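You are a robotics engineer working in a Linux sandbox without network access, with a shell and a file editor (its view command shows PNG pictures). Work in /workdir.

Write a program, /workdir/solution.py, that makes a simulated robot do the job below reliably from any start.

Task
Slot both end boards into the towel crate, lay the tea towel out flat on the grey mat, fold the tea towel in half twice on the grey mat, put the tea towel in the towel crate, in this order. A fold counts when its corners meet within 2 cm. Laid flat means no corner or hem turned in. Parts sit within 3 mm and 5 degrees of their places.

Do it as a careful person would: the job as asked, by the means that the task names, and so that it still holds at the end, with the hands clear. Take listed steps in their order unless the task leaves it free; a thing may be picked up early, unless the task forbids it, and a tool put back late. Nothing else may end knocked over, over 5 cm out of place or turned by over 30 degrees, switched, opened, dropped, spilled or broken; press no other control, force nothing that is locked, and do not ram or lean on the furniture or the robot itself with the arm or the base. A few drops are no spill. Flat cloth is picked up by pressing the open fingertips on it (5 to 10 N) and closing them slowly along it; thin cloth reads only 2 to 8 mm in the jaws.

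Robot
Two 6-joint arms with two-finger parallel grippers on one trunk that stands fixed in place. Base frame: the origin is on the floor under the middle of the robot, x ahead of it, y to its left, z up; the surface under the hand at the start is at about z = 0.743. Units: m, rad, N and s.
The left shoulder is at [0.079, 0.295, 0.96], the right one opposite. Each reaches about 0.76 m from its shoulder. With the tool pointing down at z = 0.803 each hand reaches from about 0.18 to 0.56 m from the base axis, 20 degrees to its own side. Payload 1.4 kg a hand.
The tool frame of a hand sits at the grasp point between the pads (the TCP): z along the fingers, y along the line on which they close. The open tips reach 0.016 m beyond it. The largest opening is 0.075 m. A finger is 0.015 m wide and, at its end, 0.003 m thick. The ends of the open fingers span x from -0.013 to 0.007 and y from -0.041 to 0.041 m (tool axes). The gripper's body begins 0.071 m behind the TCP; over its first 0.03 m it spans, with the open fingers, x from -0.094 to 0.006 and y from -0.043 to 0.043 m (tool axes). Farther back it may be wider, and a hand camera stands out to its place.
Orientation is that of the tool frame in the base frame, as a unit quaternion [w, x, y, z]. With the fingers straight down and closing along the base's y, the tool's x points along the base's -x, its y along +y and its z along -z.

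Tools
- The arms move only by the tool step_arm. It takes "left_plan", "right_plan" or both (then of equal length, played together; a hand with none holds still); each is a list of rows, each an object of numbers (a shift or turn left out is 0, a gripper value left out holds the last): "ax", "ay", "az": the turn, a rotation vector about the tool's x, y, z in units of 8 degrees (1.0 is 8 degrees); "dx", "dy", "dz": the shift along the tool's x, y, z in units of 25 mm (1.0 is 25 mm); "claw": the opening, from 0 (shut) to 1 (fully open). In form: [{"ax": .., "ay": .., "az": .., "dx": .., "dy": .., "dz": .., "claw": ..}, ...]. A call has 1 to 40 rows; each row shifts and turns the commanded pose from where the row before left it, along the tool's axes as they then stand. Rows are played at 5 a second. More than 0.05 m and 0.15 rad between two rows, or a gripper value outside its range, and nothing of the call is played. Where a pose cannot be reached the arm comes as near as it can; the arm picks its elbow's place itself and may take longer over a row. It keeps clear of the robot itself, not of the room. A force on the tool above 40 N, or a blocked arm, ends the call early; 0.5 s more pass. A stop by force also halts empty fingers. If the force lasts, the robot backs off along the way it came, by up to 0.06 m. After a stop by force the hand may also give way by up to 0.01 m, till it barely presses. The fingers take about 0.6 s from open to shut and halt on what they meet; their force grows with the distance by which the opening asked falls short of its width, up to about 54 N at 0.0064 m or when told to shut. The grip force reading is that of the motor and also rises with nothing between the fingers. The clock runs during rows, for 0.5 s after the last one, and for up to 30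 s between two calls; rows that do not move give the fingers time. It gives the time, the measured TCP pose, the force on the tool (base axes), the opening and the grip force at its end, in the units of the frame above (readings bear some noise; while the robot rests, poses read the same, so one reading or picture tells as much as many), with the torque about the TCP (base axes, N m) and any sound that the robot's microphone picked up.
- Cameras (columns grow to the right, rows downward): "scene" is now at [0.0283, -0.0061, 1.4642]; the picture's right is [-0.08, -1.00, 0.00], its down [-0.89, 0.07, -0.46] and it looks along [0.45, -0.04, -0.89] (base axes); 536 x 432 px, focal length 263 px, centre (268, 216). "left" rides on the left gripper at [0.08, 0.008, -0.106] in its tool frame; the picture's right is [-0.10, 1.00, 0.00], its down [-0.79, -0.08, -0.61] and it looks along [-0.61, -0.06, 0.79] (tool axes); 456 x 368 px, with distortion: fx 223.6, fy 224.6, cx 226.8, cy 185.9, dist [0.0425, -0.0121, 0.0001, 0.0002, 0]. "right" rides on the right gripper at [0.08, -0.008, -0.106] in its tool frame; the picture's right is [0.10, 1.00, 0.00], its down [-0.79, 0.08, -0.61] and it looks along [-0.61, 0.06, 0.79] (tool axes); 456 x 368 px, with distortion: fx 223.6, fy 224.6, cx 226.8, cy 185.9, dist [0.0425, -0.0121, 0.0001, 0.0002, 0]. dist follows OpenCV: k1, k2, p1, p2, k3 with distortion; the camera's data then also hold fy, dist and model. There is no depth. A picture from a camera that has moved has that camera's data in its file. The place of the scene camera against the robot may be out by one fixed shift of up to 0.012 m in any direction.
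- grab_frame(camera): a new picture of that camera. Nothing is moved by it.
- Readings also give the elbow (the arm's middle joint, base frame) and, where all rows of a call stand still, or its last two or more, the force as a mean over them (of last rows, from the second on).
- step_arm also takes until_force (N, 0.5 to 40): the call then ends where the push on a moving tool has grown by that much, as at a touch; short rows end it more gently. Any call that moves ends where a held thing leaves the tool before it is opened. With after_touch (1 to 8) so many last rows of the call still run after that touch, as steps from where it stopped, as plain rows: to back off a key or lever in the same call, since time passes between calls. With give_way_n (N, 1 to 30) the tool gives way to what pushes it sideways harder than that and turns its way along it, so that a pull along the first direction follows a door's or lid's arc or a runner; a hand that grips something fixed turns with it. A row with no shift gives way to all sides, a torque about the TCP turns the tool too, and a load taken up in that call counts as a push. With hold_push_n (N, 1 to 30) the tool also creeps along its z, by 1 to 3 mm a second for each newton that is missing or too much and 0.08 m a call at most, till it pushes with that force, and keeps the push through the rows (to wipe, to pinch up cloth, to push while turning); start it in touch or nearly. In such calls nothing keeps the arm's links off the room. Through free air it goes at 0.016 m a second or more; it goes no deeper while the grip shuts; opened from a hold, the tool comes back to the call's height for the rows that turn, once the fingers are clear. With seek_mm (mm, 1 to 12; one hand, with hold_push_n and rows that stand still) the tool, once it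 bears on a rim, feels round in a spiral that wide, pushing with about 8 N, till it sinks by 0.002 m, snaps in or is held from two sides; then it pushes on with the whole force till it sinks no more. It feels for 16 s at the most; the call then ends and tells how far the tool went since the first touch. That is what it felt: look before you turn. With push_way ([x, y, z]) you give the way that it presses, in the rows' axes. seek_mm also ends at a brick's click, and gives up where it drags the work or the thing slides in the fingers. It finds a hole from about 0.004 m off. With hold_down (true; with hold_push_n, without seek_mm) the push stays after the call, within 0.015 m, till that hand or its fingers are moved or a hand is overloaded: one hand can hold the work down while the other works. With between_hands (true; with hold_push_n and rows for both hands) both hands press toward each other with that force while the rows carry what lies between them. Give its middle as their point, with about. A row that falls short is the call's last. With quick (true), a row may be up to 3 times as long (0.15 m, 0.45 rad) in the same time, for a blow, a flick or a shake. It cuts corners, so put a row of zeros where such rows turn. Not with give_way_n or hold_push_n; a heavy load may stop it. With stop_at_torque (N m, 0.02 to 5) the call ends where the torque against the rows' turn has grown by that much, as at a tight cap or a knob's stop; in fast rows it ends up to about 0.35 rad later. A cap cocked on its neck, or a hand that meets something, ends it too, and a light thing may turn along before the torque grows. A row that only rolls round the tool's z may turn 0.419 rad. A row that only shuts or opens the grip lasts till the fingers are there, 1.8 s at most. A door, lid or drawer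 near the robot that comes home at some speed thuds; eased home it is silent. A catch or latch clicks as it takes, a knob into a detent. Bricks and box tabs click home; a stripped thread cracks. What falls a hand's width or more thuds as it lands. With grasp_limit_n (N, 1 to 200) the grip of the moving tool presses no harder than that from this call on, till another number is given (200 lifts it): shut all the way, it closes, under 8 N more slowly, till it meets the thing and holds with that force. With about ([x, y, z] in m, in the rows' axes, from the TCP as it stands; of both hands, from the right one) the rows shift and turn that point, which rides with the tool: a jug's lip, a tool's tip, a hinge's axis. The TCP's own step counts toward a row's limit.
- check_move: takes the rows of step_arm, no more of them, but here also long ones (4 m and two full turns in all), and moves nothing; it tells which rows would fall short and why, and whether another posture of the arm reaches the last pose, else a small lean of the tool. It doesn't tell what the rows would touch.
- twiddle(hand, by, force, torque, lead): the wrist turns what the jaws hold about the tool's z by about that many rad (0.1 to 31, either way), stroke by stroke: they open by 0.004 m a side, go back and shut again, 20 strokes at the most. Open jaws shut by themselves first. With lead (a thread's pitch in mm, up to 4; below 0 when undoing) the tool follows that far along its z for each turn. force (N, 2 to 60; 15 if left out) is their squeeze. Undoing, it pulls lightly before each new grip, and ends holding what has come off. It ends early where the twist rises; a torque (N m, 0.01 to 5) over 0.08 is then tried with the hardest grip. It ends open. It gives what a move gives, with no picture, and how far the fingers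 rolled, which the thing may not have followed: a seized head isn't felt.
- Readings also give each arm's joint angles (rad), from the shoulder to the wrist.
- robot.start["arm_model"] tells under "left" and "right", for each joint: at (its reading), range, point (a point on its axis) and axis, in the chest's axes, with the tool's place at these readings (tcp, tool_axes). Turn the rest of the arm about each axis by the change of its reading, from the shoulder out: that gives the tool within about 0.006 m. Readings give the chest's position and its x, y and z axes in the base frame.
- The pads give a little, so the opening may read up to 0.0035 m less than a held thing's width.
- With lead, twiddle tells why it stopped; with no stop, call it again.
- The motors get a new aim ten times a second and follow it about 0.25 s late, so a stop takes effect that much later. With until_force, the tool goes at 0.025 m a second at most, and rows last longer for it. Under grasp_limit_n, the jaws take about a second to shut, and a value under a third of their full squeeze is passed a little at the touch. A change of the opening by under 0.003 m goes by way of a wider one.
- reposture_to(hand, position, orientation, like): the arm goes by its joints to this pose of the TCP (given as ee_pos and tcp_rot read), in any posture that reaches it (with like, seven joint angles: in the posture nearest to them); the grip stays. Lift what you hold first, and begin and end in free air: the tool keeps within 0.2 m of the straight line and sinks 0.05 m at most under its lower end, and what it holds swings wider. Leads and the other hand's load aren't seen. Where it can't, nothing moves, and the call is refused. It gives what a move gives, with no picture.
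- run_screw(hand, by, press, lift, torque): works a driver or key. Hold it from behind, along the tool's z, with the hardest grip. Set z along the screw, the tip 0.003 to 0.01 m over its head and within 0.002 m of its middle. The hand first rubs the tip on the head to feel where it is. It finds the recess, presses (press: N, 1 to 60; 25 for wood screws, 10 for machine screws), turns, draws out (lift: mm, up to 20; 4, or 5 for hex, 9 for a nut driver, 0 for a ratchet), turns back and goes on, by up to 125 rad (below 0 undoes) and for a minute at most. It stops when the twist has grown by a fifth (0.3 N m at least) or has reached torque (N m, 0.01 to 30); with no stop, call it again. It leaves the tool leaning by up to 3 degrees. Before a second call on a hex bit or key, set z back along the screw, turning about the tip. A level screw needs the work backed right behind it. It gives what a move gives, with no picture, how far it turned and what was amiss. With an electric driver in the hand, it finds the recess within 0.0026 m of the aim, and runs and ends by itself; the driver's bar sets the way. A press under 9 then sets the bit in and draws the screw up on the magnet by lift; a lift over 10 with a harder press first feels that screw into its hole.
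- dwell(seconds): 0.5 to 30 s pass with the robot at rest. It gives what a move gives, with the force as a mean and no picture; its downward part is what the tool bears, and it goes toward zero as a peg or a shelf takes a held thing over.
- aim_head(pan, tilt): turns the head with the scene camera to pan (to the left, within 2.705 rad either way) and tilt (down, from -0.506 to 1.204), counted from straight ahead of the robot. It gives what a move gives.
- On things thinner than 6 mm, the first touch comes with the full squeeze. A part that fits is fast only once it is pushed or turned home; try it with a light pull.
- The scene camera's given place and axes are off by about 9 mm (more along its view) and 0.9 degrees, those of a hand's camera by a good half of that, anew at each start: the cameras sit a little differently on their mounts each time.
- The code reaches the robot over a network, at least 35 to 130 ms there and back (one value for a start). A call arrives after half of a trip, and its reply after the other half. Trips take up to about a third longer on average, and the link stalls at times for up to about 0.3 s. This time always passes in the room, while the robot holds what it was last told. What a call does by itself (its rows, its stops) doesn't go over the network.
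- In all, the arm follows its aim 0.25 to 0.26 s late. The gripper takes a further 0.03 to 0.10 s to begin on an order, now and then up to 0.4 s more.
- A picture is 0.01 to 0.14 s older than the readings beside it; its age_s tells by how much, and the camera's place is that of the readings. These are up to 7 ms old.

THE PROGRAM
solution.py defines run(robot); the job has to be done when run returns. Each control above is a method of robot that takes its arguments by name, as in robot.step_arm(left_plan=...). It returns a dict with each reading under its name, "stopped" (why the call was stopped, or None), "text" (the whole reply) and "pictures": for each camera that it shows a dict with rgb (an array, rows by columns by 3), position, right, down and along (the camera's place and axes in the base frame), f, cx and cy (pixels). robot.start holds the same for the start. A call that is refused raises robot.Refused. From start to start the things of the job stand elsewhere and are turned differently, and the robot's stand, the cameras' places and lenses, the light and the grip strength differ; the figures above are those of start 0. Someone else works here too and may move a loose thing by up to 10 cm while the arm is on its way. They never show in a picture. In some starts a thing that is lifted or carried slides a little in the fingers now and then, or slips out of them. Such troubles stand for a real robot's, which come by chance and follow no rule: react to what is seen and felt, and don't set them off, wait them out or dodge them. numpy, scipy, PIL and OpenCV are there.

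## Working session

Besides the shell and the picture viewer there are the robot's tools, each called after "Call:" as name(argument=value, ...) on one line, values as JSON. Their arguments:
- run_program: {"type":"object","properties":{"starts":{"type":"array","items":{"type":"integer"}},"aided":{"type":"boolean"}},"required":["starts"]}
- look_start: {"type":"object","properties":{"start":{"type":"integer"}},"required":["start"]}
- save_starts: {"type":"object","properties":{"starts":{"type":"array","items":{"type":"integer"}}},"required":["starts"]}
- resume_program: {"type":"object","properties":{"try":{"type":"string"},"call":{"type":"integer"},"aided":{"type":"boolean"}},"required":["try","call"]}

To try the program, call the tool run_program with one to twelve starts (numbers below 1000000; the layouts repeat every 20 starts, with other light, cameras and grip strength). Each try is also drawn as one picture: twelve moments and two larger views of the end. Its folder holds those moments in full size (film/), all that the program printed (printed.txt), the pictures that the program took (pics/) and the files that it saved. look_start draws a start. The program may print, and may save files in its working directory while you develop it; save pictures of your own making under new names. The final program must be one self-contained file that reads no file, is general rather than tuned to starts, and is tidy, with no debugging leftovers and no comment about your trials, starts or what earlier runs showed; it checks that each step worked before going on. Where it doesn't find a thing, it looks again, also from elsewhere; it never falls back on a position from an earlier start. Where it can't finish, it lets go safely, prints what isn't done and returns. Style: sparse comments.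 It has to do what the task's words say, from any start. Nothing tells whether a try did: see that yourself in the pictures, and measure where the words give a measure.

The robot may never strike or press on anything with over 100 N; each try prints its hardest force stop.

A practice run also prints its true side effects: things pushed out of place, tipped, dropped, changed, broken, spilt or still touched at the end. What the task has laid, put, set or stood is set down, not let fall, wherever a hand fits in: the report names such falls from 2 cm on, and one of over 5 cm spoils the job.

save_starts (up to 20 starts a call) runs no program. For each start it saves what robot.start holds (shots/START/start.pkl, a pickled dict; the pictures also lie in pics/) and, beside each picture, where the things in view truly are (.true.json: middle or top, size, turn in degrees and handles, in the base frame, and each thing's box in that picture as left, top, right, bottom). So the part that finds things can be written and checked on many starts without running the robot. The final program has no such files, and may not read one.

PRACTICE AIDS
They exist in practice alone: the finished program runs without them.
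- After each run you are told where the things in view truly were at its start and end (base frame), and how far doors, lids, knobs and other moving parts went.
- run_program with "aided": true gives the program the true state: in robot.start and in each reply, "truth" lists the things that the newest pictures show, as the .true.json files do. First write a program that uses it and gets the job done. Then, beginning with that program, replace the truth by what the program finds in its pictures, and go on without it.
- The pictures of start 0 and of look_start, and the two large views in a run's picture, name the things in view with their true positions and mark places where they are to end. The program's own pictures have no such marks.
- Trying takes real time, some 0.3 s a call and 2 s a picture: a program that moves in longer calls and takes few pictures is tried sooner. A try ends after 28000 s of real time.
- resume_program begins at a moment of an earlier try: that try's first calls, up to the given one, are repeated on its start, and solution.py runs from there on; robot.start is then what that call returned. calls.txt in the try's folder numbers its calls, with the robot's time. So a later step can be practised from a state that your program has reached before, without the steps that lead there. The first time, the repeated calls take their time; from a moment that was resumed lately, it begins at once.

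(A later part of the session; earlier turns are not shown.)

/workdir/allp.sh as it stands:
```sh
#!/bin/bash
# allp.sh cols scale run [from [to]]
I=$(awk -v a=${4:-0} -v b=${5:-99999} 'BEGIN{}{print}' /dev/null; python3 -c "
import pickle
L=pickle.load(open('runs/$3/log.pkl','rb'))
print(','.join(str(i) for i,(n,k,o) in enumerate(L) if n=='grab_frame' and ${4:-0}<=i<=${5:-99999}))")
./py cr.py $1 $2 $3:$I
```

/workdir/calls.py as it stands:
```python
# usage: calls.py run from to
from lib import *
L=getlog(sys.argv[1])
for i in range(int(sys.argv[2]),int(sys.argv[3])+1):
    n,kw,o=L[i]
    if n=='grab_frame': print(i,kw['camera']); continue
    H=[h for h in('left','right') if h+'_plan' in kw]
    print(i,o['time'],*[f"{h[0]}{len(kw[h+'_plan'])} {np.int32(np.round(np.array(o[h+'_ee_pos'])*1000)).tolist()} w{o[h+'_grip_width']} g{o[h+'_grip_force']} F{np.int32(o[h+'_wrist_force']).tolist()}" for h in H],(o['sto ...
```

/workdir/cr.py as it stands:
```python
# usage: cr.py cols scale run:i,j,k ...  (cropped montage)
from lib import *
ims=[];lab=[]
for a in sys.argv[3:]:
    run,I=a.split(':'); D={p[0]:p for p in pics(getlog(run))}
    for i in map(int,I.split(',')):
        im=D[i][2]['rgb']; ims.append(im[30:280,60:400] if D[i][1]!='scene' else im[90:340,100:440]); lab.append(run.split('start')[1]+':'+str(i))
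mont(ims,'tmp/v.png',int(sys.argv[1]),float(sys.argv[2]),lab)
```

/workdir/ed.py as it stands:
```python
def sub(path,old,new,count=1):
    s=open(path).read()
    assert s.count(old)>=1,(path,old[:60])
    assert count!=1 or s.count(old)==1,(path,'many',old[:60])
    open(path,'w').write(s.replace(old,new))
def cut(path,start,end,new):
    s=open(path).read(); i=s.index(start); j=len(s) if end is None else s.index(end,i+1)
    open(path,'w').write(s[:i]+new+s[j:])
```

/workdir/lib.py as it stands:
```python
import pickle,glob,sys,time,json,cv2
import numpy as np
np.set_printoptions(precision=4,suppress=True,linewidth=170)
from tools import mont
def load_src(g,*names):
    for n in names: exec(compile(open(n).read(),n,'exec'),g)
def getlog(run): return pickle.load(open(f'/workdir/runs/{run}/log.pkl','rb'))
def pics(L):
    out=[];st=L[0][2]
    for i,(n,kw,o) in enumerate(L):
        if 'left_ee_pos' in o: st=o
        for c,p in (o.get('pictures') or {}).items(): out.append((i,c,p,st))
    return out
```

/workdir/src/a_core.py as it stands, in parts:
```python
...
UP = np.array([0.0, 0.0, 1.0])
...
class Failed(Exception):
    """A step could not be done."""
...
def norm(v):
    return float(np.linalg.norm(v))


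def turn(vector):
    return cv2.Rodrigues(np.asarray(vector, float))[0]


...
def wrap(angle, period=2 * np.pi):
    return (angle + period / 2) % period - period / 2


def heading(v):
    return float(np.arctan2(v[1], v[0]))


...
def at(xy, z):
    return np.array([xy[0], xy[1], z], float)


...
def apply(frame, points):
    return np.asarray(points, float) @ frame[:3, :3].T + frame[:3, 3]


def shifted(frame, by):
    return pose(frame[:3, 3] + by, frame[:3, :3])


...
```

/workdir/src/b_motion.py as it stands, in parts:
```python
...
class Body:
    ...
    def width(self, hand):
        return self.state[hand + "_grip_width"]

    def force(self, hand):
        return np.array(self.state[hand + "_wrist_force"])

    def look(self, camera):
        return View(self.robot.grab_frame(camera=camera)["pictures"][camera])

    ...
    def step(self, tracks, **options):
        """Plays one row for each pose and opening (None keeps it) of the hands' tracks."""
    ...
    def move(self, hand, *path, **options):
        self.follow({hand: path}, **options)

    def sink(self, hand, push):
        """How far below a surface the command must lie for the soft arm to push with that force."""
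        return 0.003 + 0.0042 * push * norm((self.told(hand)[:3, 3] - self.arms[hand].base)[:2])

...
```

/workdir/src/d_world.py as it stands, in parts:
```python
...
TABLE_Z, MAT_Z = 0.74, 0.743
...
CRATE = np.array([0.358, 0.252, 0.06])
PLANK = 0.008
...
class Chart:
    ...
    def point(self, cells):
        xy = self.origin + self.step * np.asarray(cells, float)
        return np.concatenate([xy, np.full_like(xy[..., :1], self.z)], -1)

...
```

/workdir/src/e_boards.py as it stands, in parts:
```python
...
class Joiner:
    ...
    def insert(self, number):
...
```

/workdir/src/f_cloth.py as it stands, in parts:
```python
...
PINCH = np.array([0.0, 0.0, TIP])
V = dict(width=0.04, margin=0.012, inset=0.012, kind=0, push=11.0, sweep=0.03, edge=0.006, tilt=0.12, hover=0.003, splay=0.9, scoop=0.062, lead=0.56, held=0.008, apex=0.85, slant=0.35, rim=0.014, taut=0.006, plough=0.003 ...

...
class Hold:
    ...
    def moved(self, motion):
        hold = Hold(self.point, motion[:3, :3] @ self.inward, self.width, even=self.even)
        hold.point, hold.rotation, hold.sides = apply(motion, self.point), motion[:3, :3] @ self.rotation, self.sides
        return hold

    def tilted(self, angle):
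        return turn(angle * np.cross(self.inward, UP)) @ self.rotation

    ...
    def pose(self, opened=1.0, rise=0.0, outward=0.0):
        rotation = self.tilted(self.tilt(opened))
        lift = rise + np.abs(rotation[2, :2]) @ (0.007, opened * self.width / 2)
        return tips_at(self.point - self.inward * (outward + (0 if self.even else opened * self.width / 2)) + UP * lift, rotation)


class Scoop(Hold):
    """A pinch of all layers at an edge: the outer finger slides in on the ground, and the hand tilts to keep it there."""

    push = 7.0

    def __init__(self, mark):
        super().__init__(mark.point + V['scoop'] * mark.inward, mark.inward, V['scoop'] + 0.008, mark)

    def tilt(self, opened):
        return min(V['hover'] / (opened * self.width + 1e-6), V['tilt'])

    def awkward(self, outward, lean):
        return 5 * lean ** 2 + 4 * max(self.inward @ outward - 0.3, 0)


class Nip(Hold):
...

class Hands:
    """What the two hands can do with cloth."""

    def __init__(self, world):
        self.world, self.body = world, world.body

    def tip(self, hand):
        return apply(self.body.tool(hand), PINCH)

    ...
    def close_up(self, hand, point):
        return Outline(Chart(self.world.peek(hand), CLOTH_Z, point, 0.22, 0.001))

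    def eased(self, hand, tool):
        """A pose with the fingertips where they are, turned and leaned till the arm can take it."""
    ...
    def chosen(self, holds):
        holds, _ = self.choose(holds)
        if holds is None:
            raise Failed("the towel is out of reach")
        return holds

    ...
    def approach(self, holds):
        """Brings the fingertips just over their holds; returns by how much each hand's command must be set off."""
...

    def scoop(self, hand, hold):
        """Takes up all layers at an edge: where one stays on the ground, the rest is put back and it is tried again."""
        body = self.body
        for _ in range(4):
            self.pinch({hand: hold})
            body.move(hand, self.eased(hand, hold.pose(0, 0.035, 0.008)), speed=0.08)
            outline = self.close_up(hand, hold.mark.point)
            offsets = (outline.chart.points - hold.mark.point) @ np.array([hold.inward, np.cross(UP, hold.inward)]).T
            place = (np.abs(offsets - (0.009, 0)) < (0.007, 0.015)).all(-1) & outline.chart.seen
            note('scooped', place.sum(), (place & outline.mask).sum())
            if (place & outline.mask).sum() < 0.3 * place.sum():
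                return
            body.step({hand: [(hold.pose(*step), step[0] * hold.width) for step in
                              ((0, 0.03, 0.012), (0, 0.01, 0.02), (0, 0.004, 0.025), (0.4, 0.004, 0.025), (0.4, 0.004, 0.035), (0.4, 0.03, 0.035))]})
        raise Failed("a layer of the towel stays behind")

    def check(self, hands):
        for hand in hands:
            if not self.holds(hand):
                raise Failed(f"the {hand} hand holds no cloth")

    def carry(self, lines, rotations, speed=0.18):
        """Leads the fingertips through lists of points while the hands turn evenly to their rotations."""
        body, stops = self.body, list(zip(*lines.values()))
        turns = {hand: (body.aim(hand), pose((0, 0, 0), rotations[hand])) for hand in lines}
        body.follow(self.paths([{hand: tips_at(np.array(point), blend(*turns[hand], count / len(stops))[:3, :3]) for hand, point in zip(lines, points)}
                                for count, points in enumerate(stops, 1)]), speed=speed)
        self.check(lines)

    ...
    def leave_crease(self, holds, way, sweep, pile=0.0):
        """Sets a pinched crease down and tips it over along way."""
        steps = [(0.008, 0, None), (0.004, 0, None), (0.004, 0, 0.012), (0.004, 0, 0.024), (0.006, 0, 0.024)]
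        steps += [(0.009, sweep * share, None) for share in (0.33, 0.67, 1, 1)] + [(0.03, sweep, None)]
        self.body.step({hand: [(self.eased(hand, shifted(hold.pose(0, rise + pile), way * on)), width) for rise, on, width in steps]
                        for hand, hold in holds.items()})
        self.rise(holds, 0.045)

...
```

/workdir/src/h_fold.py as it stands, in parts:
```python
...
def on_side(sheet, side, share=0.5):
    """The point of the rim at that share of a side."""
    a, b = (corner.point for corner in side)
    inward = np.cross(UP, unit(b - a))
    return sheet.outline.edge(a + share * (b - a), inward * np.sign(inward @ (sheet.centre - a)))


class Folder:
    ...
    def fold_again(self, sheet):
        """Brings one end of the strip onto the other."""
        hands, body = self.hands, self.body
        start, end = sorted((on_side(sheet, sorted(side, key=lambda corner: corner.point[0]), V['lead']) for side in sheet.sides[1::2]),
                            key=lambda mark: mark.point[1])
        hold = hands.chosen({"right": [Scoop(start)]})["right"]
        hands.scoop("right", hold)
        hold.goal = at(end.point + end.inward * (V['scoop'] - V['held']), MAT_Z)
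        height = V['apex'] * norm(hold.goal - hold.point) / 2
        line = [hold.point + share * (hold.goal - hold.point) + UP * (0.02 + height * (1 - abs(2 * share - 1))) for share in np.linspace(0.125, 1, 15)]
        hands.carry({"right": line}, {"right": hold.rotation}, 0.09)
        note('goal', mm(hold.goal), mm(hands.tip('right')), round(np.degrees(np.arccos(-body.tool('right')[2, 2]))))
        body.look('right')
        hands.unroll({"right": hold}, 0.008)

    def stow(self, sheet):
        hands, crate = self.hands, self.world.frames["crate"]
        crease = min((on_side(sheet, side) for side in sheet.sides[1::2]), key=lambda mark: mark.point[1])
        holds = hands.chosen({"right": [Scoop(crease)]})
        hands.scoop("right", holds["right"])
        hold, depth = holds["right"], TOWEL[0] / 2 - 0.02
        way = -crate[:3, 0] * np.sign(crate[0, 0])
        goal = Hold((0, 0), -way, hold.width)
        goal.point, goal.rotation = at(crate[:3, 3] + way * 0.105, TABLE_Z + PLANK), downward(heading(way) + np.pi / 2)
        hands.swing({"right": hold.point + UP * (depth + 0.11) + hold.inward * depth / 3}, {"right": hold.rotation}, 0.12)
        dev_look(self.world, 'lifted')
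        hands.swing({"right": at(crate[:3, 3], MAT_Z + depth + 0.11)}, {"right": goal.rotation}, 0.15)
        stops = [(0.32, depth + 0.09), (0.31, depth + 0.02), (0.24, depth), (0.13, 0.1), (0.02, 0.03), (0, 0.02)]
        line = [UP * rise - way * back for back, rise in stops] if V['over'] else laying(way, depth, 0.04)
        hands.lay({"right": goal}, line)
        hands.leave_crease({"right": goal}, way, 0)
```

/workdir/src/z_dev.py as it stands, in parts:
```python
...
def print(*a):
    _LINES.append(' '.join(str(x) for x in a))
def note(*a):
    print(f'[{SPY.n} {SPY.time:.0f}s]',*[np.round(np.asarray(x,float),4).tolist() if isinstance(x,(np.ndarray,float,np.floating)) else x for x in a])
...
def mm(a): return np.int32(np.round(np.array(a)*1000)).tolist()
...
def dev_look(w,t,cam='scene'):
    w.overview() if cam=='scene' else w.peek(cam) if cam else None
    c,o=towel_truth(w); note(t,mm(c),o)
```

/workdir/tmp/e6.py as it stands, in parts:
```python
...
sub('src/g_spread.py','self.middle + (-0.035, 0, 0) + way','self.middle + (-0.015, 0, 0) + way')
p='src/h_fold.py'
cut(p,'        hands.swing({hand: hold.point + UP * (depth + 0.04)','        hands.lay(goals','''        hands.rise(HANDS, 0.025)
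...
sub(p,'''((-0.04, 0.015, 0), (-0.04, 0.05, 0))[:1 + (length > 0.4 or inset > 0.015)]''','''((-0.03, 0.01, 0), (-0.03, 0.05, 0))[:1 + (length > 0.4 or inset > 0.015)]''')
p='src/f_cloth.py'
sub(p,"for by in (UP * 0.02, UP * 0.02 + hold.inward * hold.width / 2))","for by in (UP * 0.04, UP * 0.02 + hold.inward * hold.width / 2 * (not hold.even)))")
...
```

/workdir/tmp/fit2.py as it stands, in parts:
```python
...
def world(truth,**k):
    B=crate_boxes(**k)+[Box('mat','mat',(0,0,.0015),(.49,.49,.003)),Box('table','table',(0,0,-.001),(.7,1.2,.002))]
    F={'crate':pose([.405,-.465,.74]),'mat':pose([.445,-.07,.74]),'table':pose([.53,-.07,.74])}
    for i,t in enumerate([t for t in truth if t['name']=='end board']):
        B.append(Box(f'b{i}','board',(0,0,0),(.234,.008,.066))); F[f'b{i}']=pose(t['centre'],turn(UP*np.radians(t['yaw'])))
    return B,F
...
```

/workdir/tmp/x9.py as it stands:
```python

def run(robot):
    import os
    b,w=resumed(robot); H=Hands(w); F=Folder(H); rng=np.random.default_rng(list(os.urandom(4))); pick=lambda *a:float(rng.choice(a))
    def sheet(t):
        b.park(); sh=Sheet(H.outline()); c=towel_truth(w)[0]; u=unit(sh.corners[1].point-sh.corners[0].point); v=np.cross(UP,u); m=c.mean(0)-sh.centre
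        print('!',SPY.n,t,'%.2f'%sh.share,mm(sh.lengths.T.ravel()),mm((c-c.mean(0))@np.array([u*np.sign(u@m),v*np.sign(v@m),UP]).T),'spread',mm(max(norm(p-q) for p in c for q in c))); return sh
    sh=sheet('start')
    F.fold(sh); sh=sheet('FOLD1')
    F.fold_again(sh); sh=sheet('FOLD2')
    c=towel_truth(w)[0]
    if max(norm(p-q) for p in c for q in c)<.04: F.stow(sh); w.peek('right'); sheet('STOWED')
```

```bash
cd /workdir && cat ed.py && cat > tmp/e.py <<'EOF'
from ed import *
P='src/f_cloth.py'
cut(P,'class Scoop(Hold):','class Hands:','''class Scoop(Hold):
    """A pinch of all layers at an edge: the outer finger slides in on the ground, and the hand tilts to keep it there."""

    def __init__(self, mark, layers):
        super().__init__(mark.point + V['scoop'] * mark.inward, mark.inward, V['scoop'] + 0.008, mark)
        self.pile, self.push = V['hover'] * layers, V['spush']

    def tilt(self, opened):
        return min(self.pile / (opened * self.width + 1e-6), V['tilt'])

    def awkward(self, outward, lean):
        return 5 * lean ** 2 + 4 * max(self.inward @ outward - 0.3, 0)


''')
sub(P,"tilt=0.12, hover=0.003,","tilt=0.2, hover=0.0022, spush=4,")
cut(P,'    def scoop(self, hand, hold):','    def check(self','''    def gather(self, hand, hold):
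        """Slides the outer finger in while the inner one stands: the command must run ahead of the soft arm for that."""
        body = self.body
        offset, low = self.approach({hand: hold})[hand], -body.sink(hand, hold.push)

        def play(*steps):
            body.step({hand: [(shifted(hold.pose(opened, rise, -lead), offset), opened * hold.width) for opened, rise, lead in steps]})
            behind = (apply(hold.pose(steps[-1][0]), PINCH) - self.tip(hand)) @ hold.inward
            note('gather', np.round(steps[-1], 3), 'behind', mm(behind), mm(self.tip(hand)[2]), body.width(hand), body.force(hand))
            return behind

        lead = -0.003
        behind = start = play(*((1, rise, lead) for rise in (0.008, 0, low, low)))
        while behind > min(start - 0.002, 0.002) and lead < 0.04:
            lead += 0.004
            behind = play((1, low, lead))
        for stage in np.linspace(0.92, 0.3, 9).reshape(3, 3):
            lead += 0.7 * play(*((opened, low, lead) for opened in stage))
        play((0.2, low, 0.8 * lead), (0.1, low, 0.6 * lead), (0, low, 0.4 * lead), (0, low, 0.4 * lead), (0, 0.005, 0.008), (0, 0.02, 0.008))
        self.check([hand])

    def scoop(self, hand, hold):
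        """Takes up all layers at an edge: where one stays on the ground, the rest is put back and it is tried again."""
        body = self.body
        for _ in range(4):
            self.gather(hand, hold)
            body.move(hand, self.eased(hand, hold.pose(0, 0.035, -0.01)), speed=0.08)
            outline = self.close_up(hand, hold.mark.point)
            offsets = (outline.chart.points - hold.mark.point) @ np.array([hold.inward, np.cross(UP, hold.inward)]).T
            place = (np.abs(offsets - (0.009, 0)) < (0.007, 0.015)).all(-1) & outline.chart.seen
            note('scooped', place.sum(), (place & outline.mask).sum())
            if (place & outline.mask).sum() < 0.3 * place.sum():
                return
            body.step({hand: [(hold.pose(*step), step[0] * hold.width) for step in
                              ((0, 0.03, 0.012), (0, 0.01, 0.02), (0, 0.004, 0.025), (0.4, 0.004, 0.025), (0.4, 0.004, 0.035), (0.4, 0.03, 0.035))]})
        raise Failed("a layer of the towel stays behind")

''')
P='src/h_fold.py'
sub(P,"Scoop(start)","Scoop(start, 2)")
s=open(P).read(); s=s[:s.index('    def stow')]+'''    def stow(self, sheet):
        """Draws the bundle by its crease over the side of the crate."""
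        hands, crate = self.hands, self.world.frames["crate"]
        crease = min((on_side(sheet, side) for side in sheet.sides[1::2]), key=lambda mark: mark.point[1])
        hold = hands.chosen({"right": [Scoop(crease, 4)]})["right"]
        hands.scoop("right", hold)
        way = -crate[:3, 1] * np.sign(crate[1, 1])
        goal = hold.moved(pose((0, 0, 0), turn(UP * wrap(heading(-way) - heading(hold.inward)))))
        goal.point, goal.rotation = at(crate[:3, 3] + way * V['far'], TABLE_Z + PLANK), goal.tilted(-0.25)
        wall = at(crate[:3, 3] - way * CRATE[1] / 2, TABLE_Z + CRATE[2])
        hands.carry({"right": [hold.point + UP * 0.06 - hold.inward * 0.03, wall - way * 0.12 + UP * 0.05, wall + UP * 0.06]}, {"right": goal.rotation}, 0.1)
        dev_look(self.world, 'wall'), self.body.look('right')
        hands.carry({"right": [wall + way * 0.08 + UP * 0.04, wall + way * 0.14]}, {"right": goal.rotation}, 0.08)
        dev_look(self.world, 'over'), self.body.look('right')
        hands.carry({"right": [goal.point + UP * 0.025 - way * 0.025, goal.point + UP * 0.02]}, {"right": goal.rotation}, 0.06)
        dev_look(self.world, 'in'), self.body.look('right')
        hands.leave_crease({"right": goal}, way, 0, 0.006)
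'''
open(P,'w').write(s)
sub('src/f_cloth.py',"spush=4,","spush=4, far=0.075,")
EOF
python3 -c "import sys;sys.path.insert(0,'.');exec(open('tmp/e.py').read())"; sed -i 's/if max(norm(p-q) for p in c for q in c)<.04: F.stow/F.stow/' tmp/x9.py; ./mkres tmp/x9.py 018_start1:257 && cat tmp/t5f.py && cat fake.py
```

```text
def sub(path,old,new,count=1):
    s=open(path).read()
    assert s.count(old)>=1,(path,old[:60])
    assert count!=1 or s.count(old)==1,(path,'many',old[:60])
    open(path,'w').write(s.replace(old,new))
def cut(path,start,end,new):
    s=open(path).read(); i=s.index(start); j=len(s) if end is None else s.index(end,i+1)
    open(path,'w').write(s[:i]+new+s[j:])
from fake import *
load_all(globals()); note=lambda *a:print('   ',*a) if a[0] in('lay cost','layouts','goal') else None
for run in sys.argv[1:]:
  L,b,w,goto,R=fake_world(globals(),run); t=time.time(); m=w.frames['mat'][:3,3]; print('=====',run,m)
  J=Joiner(w)
  for p,s in zip(BOARDS,J.slots()): w.frames[p]=shifted(s,UP*(BOARD[2]/2-SEAT))
  H=Hands(w); S=Spreader(H); F=Folder(H); H.aim=lambda *a:None; H.tauten=lambda *a:.18
  fo=lambda c,*a:fake_outline(globals(),w,m[:2]+c,*a)
  H.close_up=lambda *a:fo((0,.5),(.1,.1))
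  def tr(name,f):
    print(name); b.park(); t=time.time()
    try: return f()
    except Failed as e: print('   FAILED',e)
    finally: print('    cpu',round(time.time()-t,1))
  sh=Sheet(fo((-.015,.005),(.3,.45),SKEW))
  tr('1',lambda:F.fold(sh)); c=np.array((-.015,.005))+.075*level(SKEW)[:2]
  s2=Sheet(fo(c,(.15,.44),SKEW)); tr('2',lambda:F.fold_again(s2))
  s3=Sheet(fo(c+level(SKEW+np.pi/2)[:2]*.11,(.15,.22),SKEW)); tr('stow',lambda:F.stow(s3))
  print(R.rows/5,time.time()-t)
# kinematic stand-in for the robot, to catch crashes before a run
from replay import *
def fake_world(g,run='013_start1'):
    L,b,w,goto=rebuild(g,run); pose,turn,Rot=g['pose'],g['turn'],g['Rotation']
    goto(3,False); b.command={h:b.told(h) for h in g['HANDS']}; w.survey(); del b.park
    class F:
        class Refused(Exception): pass
        rows=0; held=.002
        def step_arm(s,**kw):
            st=dict(b.state); st['stopped']=None; TT={}; said=0
            assert len({len(v) for k,v in kw.items() if 'plan' in k})==1
            for h in g['HANDS']:
                T=b.told(h); TT[h]=[T]
                for r in kw.get(h+'_plan',[]):
                    d=np.array([r.get(k,0) for k in('dx','dy','dz')])*.025; a=np.radians(8)*np.array([r.get(k,0) for k in('ax','ay','az')])
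                    assert np.linalg.norm(d)<.05*(1+2*('quick' in kw)) and np.linalg.norm(a)<.15*(1+2*('quick' in kw)),(d,a)
                    T=T@pose(d,turn(a)); TT[h].append(T)
                    if 'claw' in r: st[h+'_grip_width']=max(r['claw']*.075,s.held)
                    A=b.arms[h]; wd=st[h+'_grip_width']; e=(A.room(T),A.off_trunk(T,wd),w.off_things(b.drift[h].true(T),wd) if s.held<.005 else 1)
                    if (e[0]<.02 or min(e)<0) and said<2: said+=1; print('  tight',sys._getframe(3).f_code.co_name,sys._getframe(4).f_code.co_name,h,T[:3,3].round(3),np.round(e,3))
                x,y,z,ww=Rot.from_matrix(T[:3,:3]).as_quat(); st[h+'_tcp_rot']=[ww,x,y,z]; st[h+'_ee_pos']=T[:3,3].tolist()
            B=[np.array([b.arms[h].balls(T,0.02) for T in TT[h]]) for h in g['HANDS']]
            if g['apart'](*B).min()<.01: print('  arms close',*[sys._getframe(k).f_code.co_name for k in (4,5,6)],g['apart'](*B).min().round(3))
            s.rows+=max(map(len,TT.values()))+3
            return st
        def grab_frame(s,camera): return [o for n,kw,o in L if n=='grab_frame' and kw['camera']==camera][0]
    b.robot=F()
    return L,b,w,goto,b.robot
def fake_outline(g,w,centre,size,angle=0):
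    v=w.overview(); c=g['Chart'](v,g['CLOTH_Z'],(.5,-.07),(.78,1.2),.002); c.seen[:]=True
    q=(c.points-g['at'](centre,0))@g['turn'](g['UP']*angle); q=q[...,:2]+np.array(size)/2
    m=((q>0)&(q<size)).all(-1); st=(np.abs((q/.0375)%1-.5)<.13).sum(-1)
    c.rgb[:]=(88,95,101); c.rgb[m]=np.array([(215,215,210),(200,140,140),(170,60,60)])[st[m]]
    return g['Outline'](c)
```

```bash
cd /workdir && ./py tmp/t5f.py 018_start1 2>&1 | tail -20
```

```text
===== 018_start1 [ 0.4471 -0.0616  0.74  ]
1
  tight leave_crease fold right [ 0.375 -0.324  0.767] [ 0.119  0.148 -0.002]
  tight leave_crease fold right [ 0.375 -0.324  0.767] [ 0.119  0.148 -0.002]
    cpu 1.1
2
  tight play gather right [ 0.47  -0.275  0.751] [ 0.697  0.186 -0.001]
  tight play gather right [ 0.47  -0.275  0.751] [ 0.697  0.186 -0.001]
    goal [547, 89, 743] [547, 89, 763] 29
    cpu 0.7
stow
    cpu 0.6
92.6 3.124326467514038
```

Call:
resume_program(try="018_start1", call=257, aided=true)

```text
start 1: the program ran to its end; ended at 603 s after 76 calls; force stops 0; side effects: none; picture: runs/039_start1/film.png
truly, at the start (base frame, m): end board middle [0.223, 0.329, 0.778], turned -82.0 degrees; end board middle [0.273, 0.336, 0.778], turned -82.0 degrees; tea towel middle [0.498, 0.309, 0.759], its own corners [[0.451, 0.386, 0.741], [0.403, 0.274, 0.741], [0.595, 0.3, 0.741], [0.554, 0.376, 0.741]], 24% lying open; grey mat top [0.445, -0.07, 0.743], turned -90.0 degrees; towel crate top [0.405, -0.465, 0.748], turned -90.0 degrees; board rest middle [0.248, 0.332, 0.75], turned -82.0 degrees
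truly, at the end (base frame, m): end board middle [0.234, -0.469, 0.781], turned 90.0 degrees; end board middle [0.564, -0.473, 0.781], turned -90.0 degrees; tea towel middle [0.393, -0.478, 0.755], its own corners [[0.468, -0.411, 0.766], [0.464, -0.425, 0.769], [0.475, -0.428, 0.768], [0.466, -0.46, 0.757]], 21% lying open; grey mat top [0.445, -0.07, 0.743], turned -90.0 degrees; towel crate top [0.4, -0.47, 0.748], turned -91.0 degrees; board rest middle [0.247, 0.332, 0.75], turned -82.0 degrees; towel crate middle [0.4, -0.47, 0.77], turned -91.0 degrees
! 2 start 1.03 [433, 439, 307, 310] [[-215, -155, -3], [-219, 153, 0], [216, 154, 0], [217, -153, 3]] spread 533
! 27 FOLD1 0.52 [432, 437, 160, 152] [[217, 1, 5], [217, -10, 2], [-218, 8, -2], [-216, 1, -5]] spread 435
! 50 FOLD2 0.26 [199, 219, 163, 160] [[0, 2, -3], [3, -8, -3], [4, 6, -1], [-7, -1, 7]] spread 16
! 76 STOWED 0.24 [178, 189, 167, 168] [[20, 0, 1], [6, -4, 4], [3, 7, 3], [-29, -2, -8]] spread 50
wall 253 cpu 4
```

```bash
cd /workdir && grep '^\[' runs/039_start1/out.txt | tail -n +6 | cut -c1-160; ./allp.sh 5 1.1 039_start1 27
```

```text
[31 542s] gather [1.0, -0.01, -0.003] behind 2 745 0.0702 [-9.1, 0.2, 3.6]
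[32 542s] gather [1.0, -0.01, 0.001] behind 0 746 0.0703 [8.1, 0.5, 2.7]
[33 544s] gather [0.765, -0.01, 0.001] behind 7 745 0.0531 [-3.2, -2.4, 4.2]
[34 545s] gather [0.532, -0.01, 0.006] behind 11 745 0.0371 [0.6, -3.5, 4.2]
[35 547s] gather [0.3, -0.01, 0.014] behind 8 745 0.0199 [-7.7, -4.7, 6.1]
[36 553s] gather [0.0, 0.02, 0.008] behind -3 757 0.0037 [3.2, 0.6, -2.2]
[38 554s] scooped 420 0
[39 560s] goal [342, 73, 743] [340, 74, 763] 5
[42 561s] release [[383, 145, 753], [372, 145, 752], [405, 88, 776], [391, 82, 753]] 0.26
[44 563s] release [[383, 147, 750], [372, 146, 749], [384, 152, 751], [378, 134, 758]] 0.26
[46 564s] release [[383, 147, 749], [372, 146, 749], [384, 153, 751], [380, 134, 759]] 0.26
[48 566s] release [[383, 147, 748], [372, 146, 748], [385, 153, 750], [383, 140, 758]] 0.26
[54 579s] gather [1.0, -0.01, -0.003] behind 2 747 0.0697 [-0.7, 0.0, 5.4]
[55 580s] gather [1.0, -0.01, 0.001] behind 0 747 0.0698 [-5.2, -4.6, 4.3]
[56 580s] gather [1.0, -0.01, 0.005] behind 0 747 0.0698 [-2.2, -2.4, 4.2]
[57 582s] gather [0.765, -0.01, 0.005] behind 6 746 0.0536 [2.4, -1.3, 5.1]
[58 583s] gather [0.532, -0.01, 0.009] behind 7 746 0.0373 [2.9, -3.7, 5.6]
[59 585s] gather [0.3, -0.01, 0.014] behind -2 745 0.0209 [-0.5, -4.0, 5.4]
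[60 587s] gather [0.0, 0.02, 0.008] behind -4 755 0.0087 [2.4, 0.9, -0.2]
[62 588s] scooped 420 0
[64 592s] wall [[467, -208, 750], [458, -206, 750], [473, -214, 748], [468, -233, 758]] 0.17
[67 594s] over [[469, -361, 782], [463, -366, 789], [474, -365, 788], [461, -386, 790]] 0.17
[70 596s] in [[470, -406, 768], [467, -419, 769], [478, -422, 768], [470, -451, 757]] 0.19
```

View /workdir/tmp/v.png

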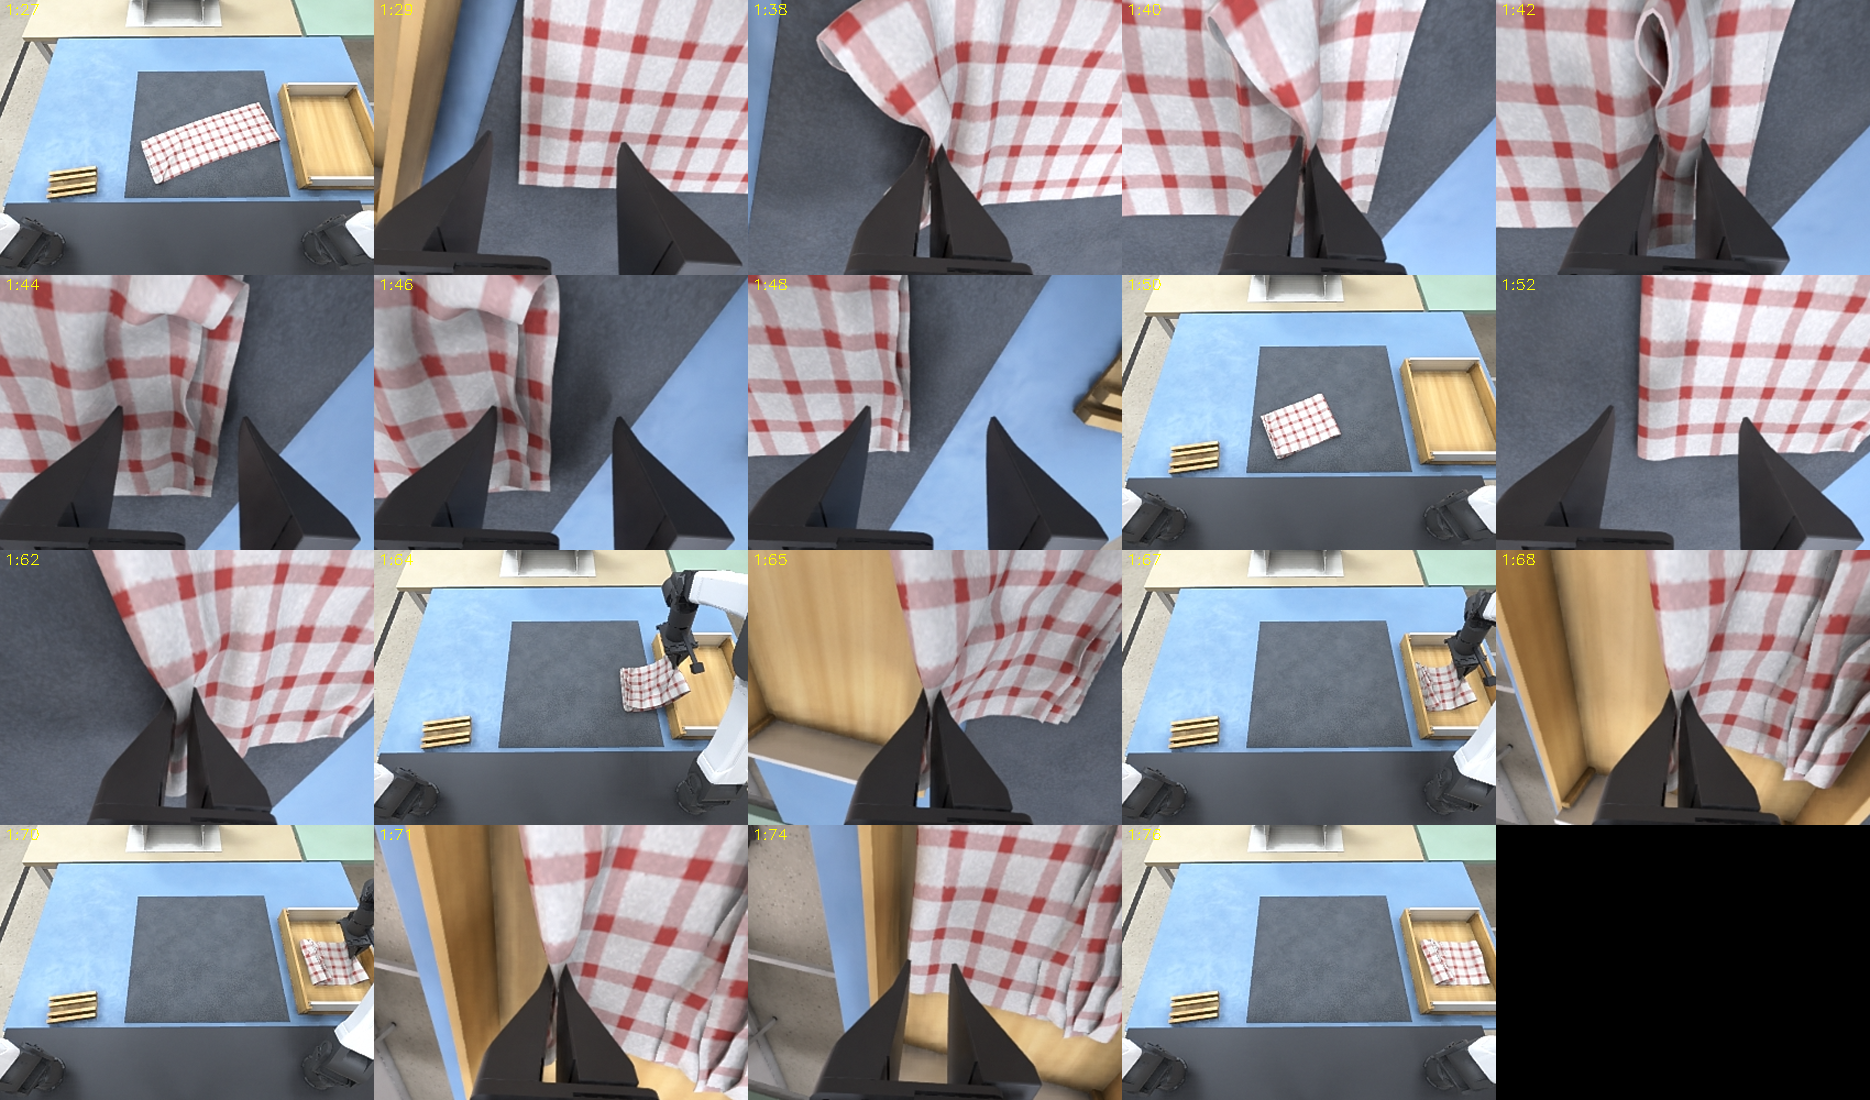

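```bash
cd /workdir && cat > tmp/t41.py <<'EOF'
import pickle,sys,glob,numpy as np
for r in sorted(glob.glob(f'runs/{sys.argv[1]}*')):
    L=pickle.load(open(r+'/log.pkl','rb')); last={}
    for i,(n,kw,o) in enumerate(L):
        for t in o.get('truth',[]):
            if t['name'] in('towel crate','board rest'):
                c=np.array(t.get('centre',t.get('top'))[:2]); k=t['name']
                if k in last and np.linalg.norm(c-last[k][1])>.006: print(r[5:],k,last[k][0],i,np.round(c-last[k][1],3))
                last[k]=(i,c)
EOF
./py tmp/t41.py 018
```

```text
018_start0 towel crate 327 328 [-0.004 -0.014]
018_start0 towel crate 328 329 [0.143 0.345]
018_start0 towel crate 329 329 [-0.012 -0.01 ]
018_start0 towel crate 329 330 [-0.141 -0.403]
018_start0 towel crate 331 332 [0.242 0.154]
018_start0 towel crate 332 332 [-0.017 -0.003]
018_start0 towel crate 332 333 [0.017 0.003]
018_start0 towel crate 333 333 [-0.017 -0.003]
018_start0 towel crate 333 334 [-0.264 -0.013]
018_start1 towel crate 68 69 [-0.01   0.002]
018_start1 towel crate 70 71 [ 0.005 -0.008]
018_start11 towel crate 230 231 [-0.005  0.012]
018_start2 towel crate 67 68 [-0.007  0.001]
```

```bash
cd /workdir && python3 calls.py 018_start0 318 334 | cut -c1-170; ./allp.sh 4 1.2 018_start0 316 336
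```

```text
318 604.0 r13 [320, -460, 785] w0.0034 g52.5 F[-2, 3, 0]  
319 607.2 r10 [307, -458, 794] w0.0238 g0.1 F[-1, 1, -1]  
320 608.3 r2 [307, -458, 839] w0.0238 g0.0 F[-3, 3, 0]  
321 right
322 610.3 r6 [210, -540, 976] w0.0238 g0.0 F[0, 0, 0]  
323 scene
324 scene
325 614.8 r11 [445, -340, 813] w0.0749 g0.0 F[1, 0, 1]  
326 right
327 616.1 r3 [445, -338, 783] w0.06 g0.1 F[0, 0, 1]  
328 620.1 r17 [446, -359, 771] w0.0113 g48.8 F[4, 0, -4]  
329 624.1 r17 [479, -46, 1143] w0.0112 g48.2 F[9, 6, 0]  
330 628.6 r19 [423, -429, 896] w0.0113 g49.6 F[3, 0, -7]  
331 scene
332 633.2 l18 [646, 172, 1076] w0.0238 g0.1 F[-10, 2, -4] r18 [632, -285, 1007] w0.0112 g49.0 F[14, 0, -4]  
333 scene
334 638.4 l22 [319, 162, 777] w0.0238 g0.1 F[-3, 2, 0] r22 [372, -289, 783] w0.0112 g49.0 F[3, 3, 1]  
```

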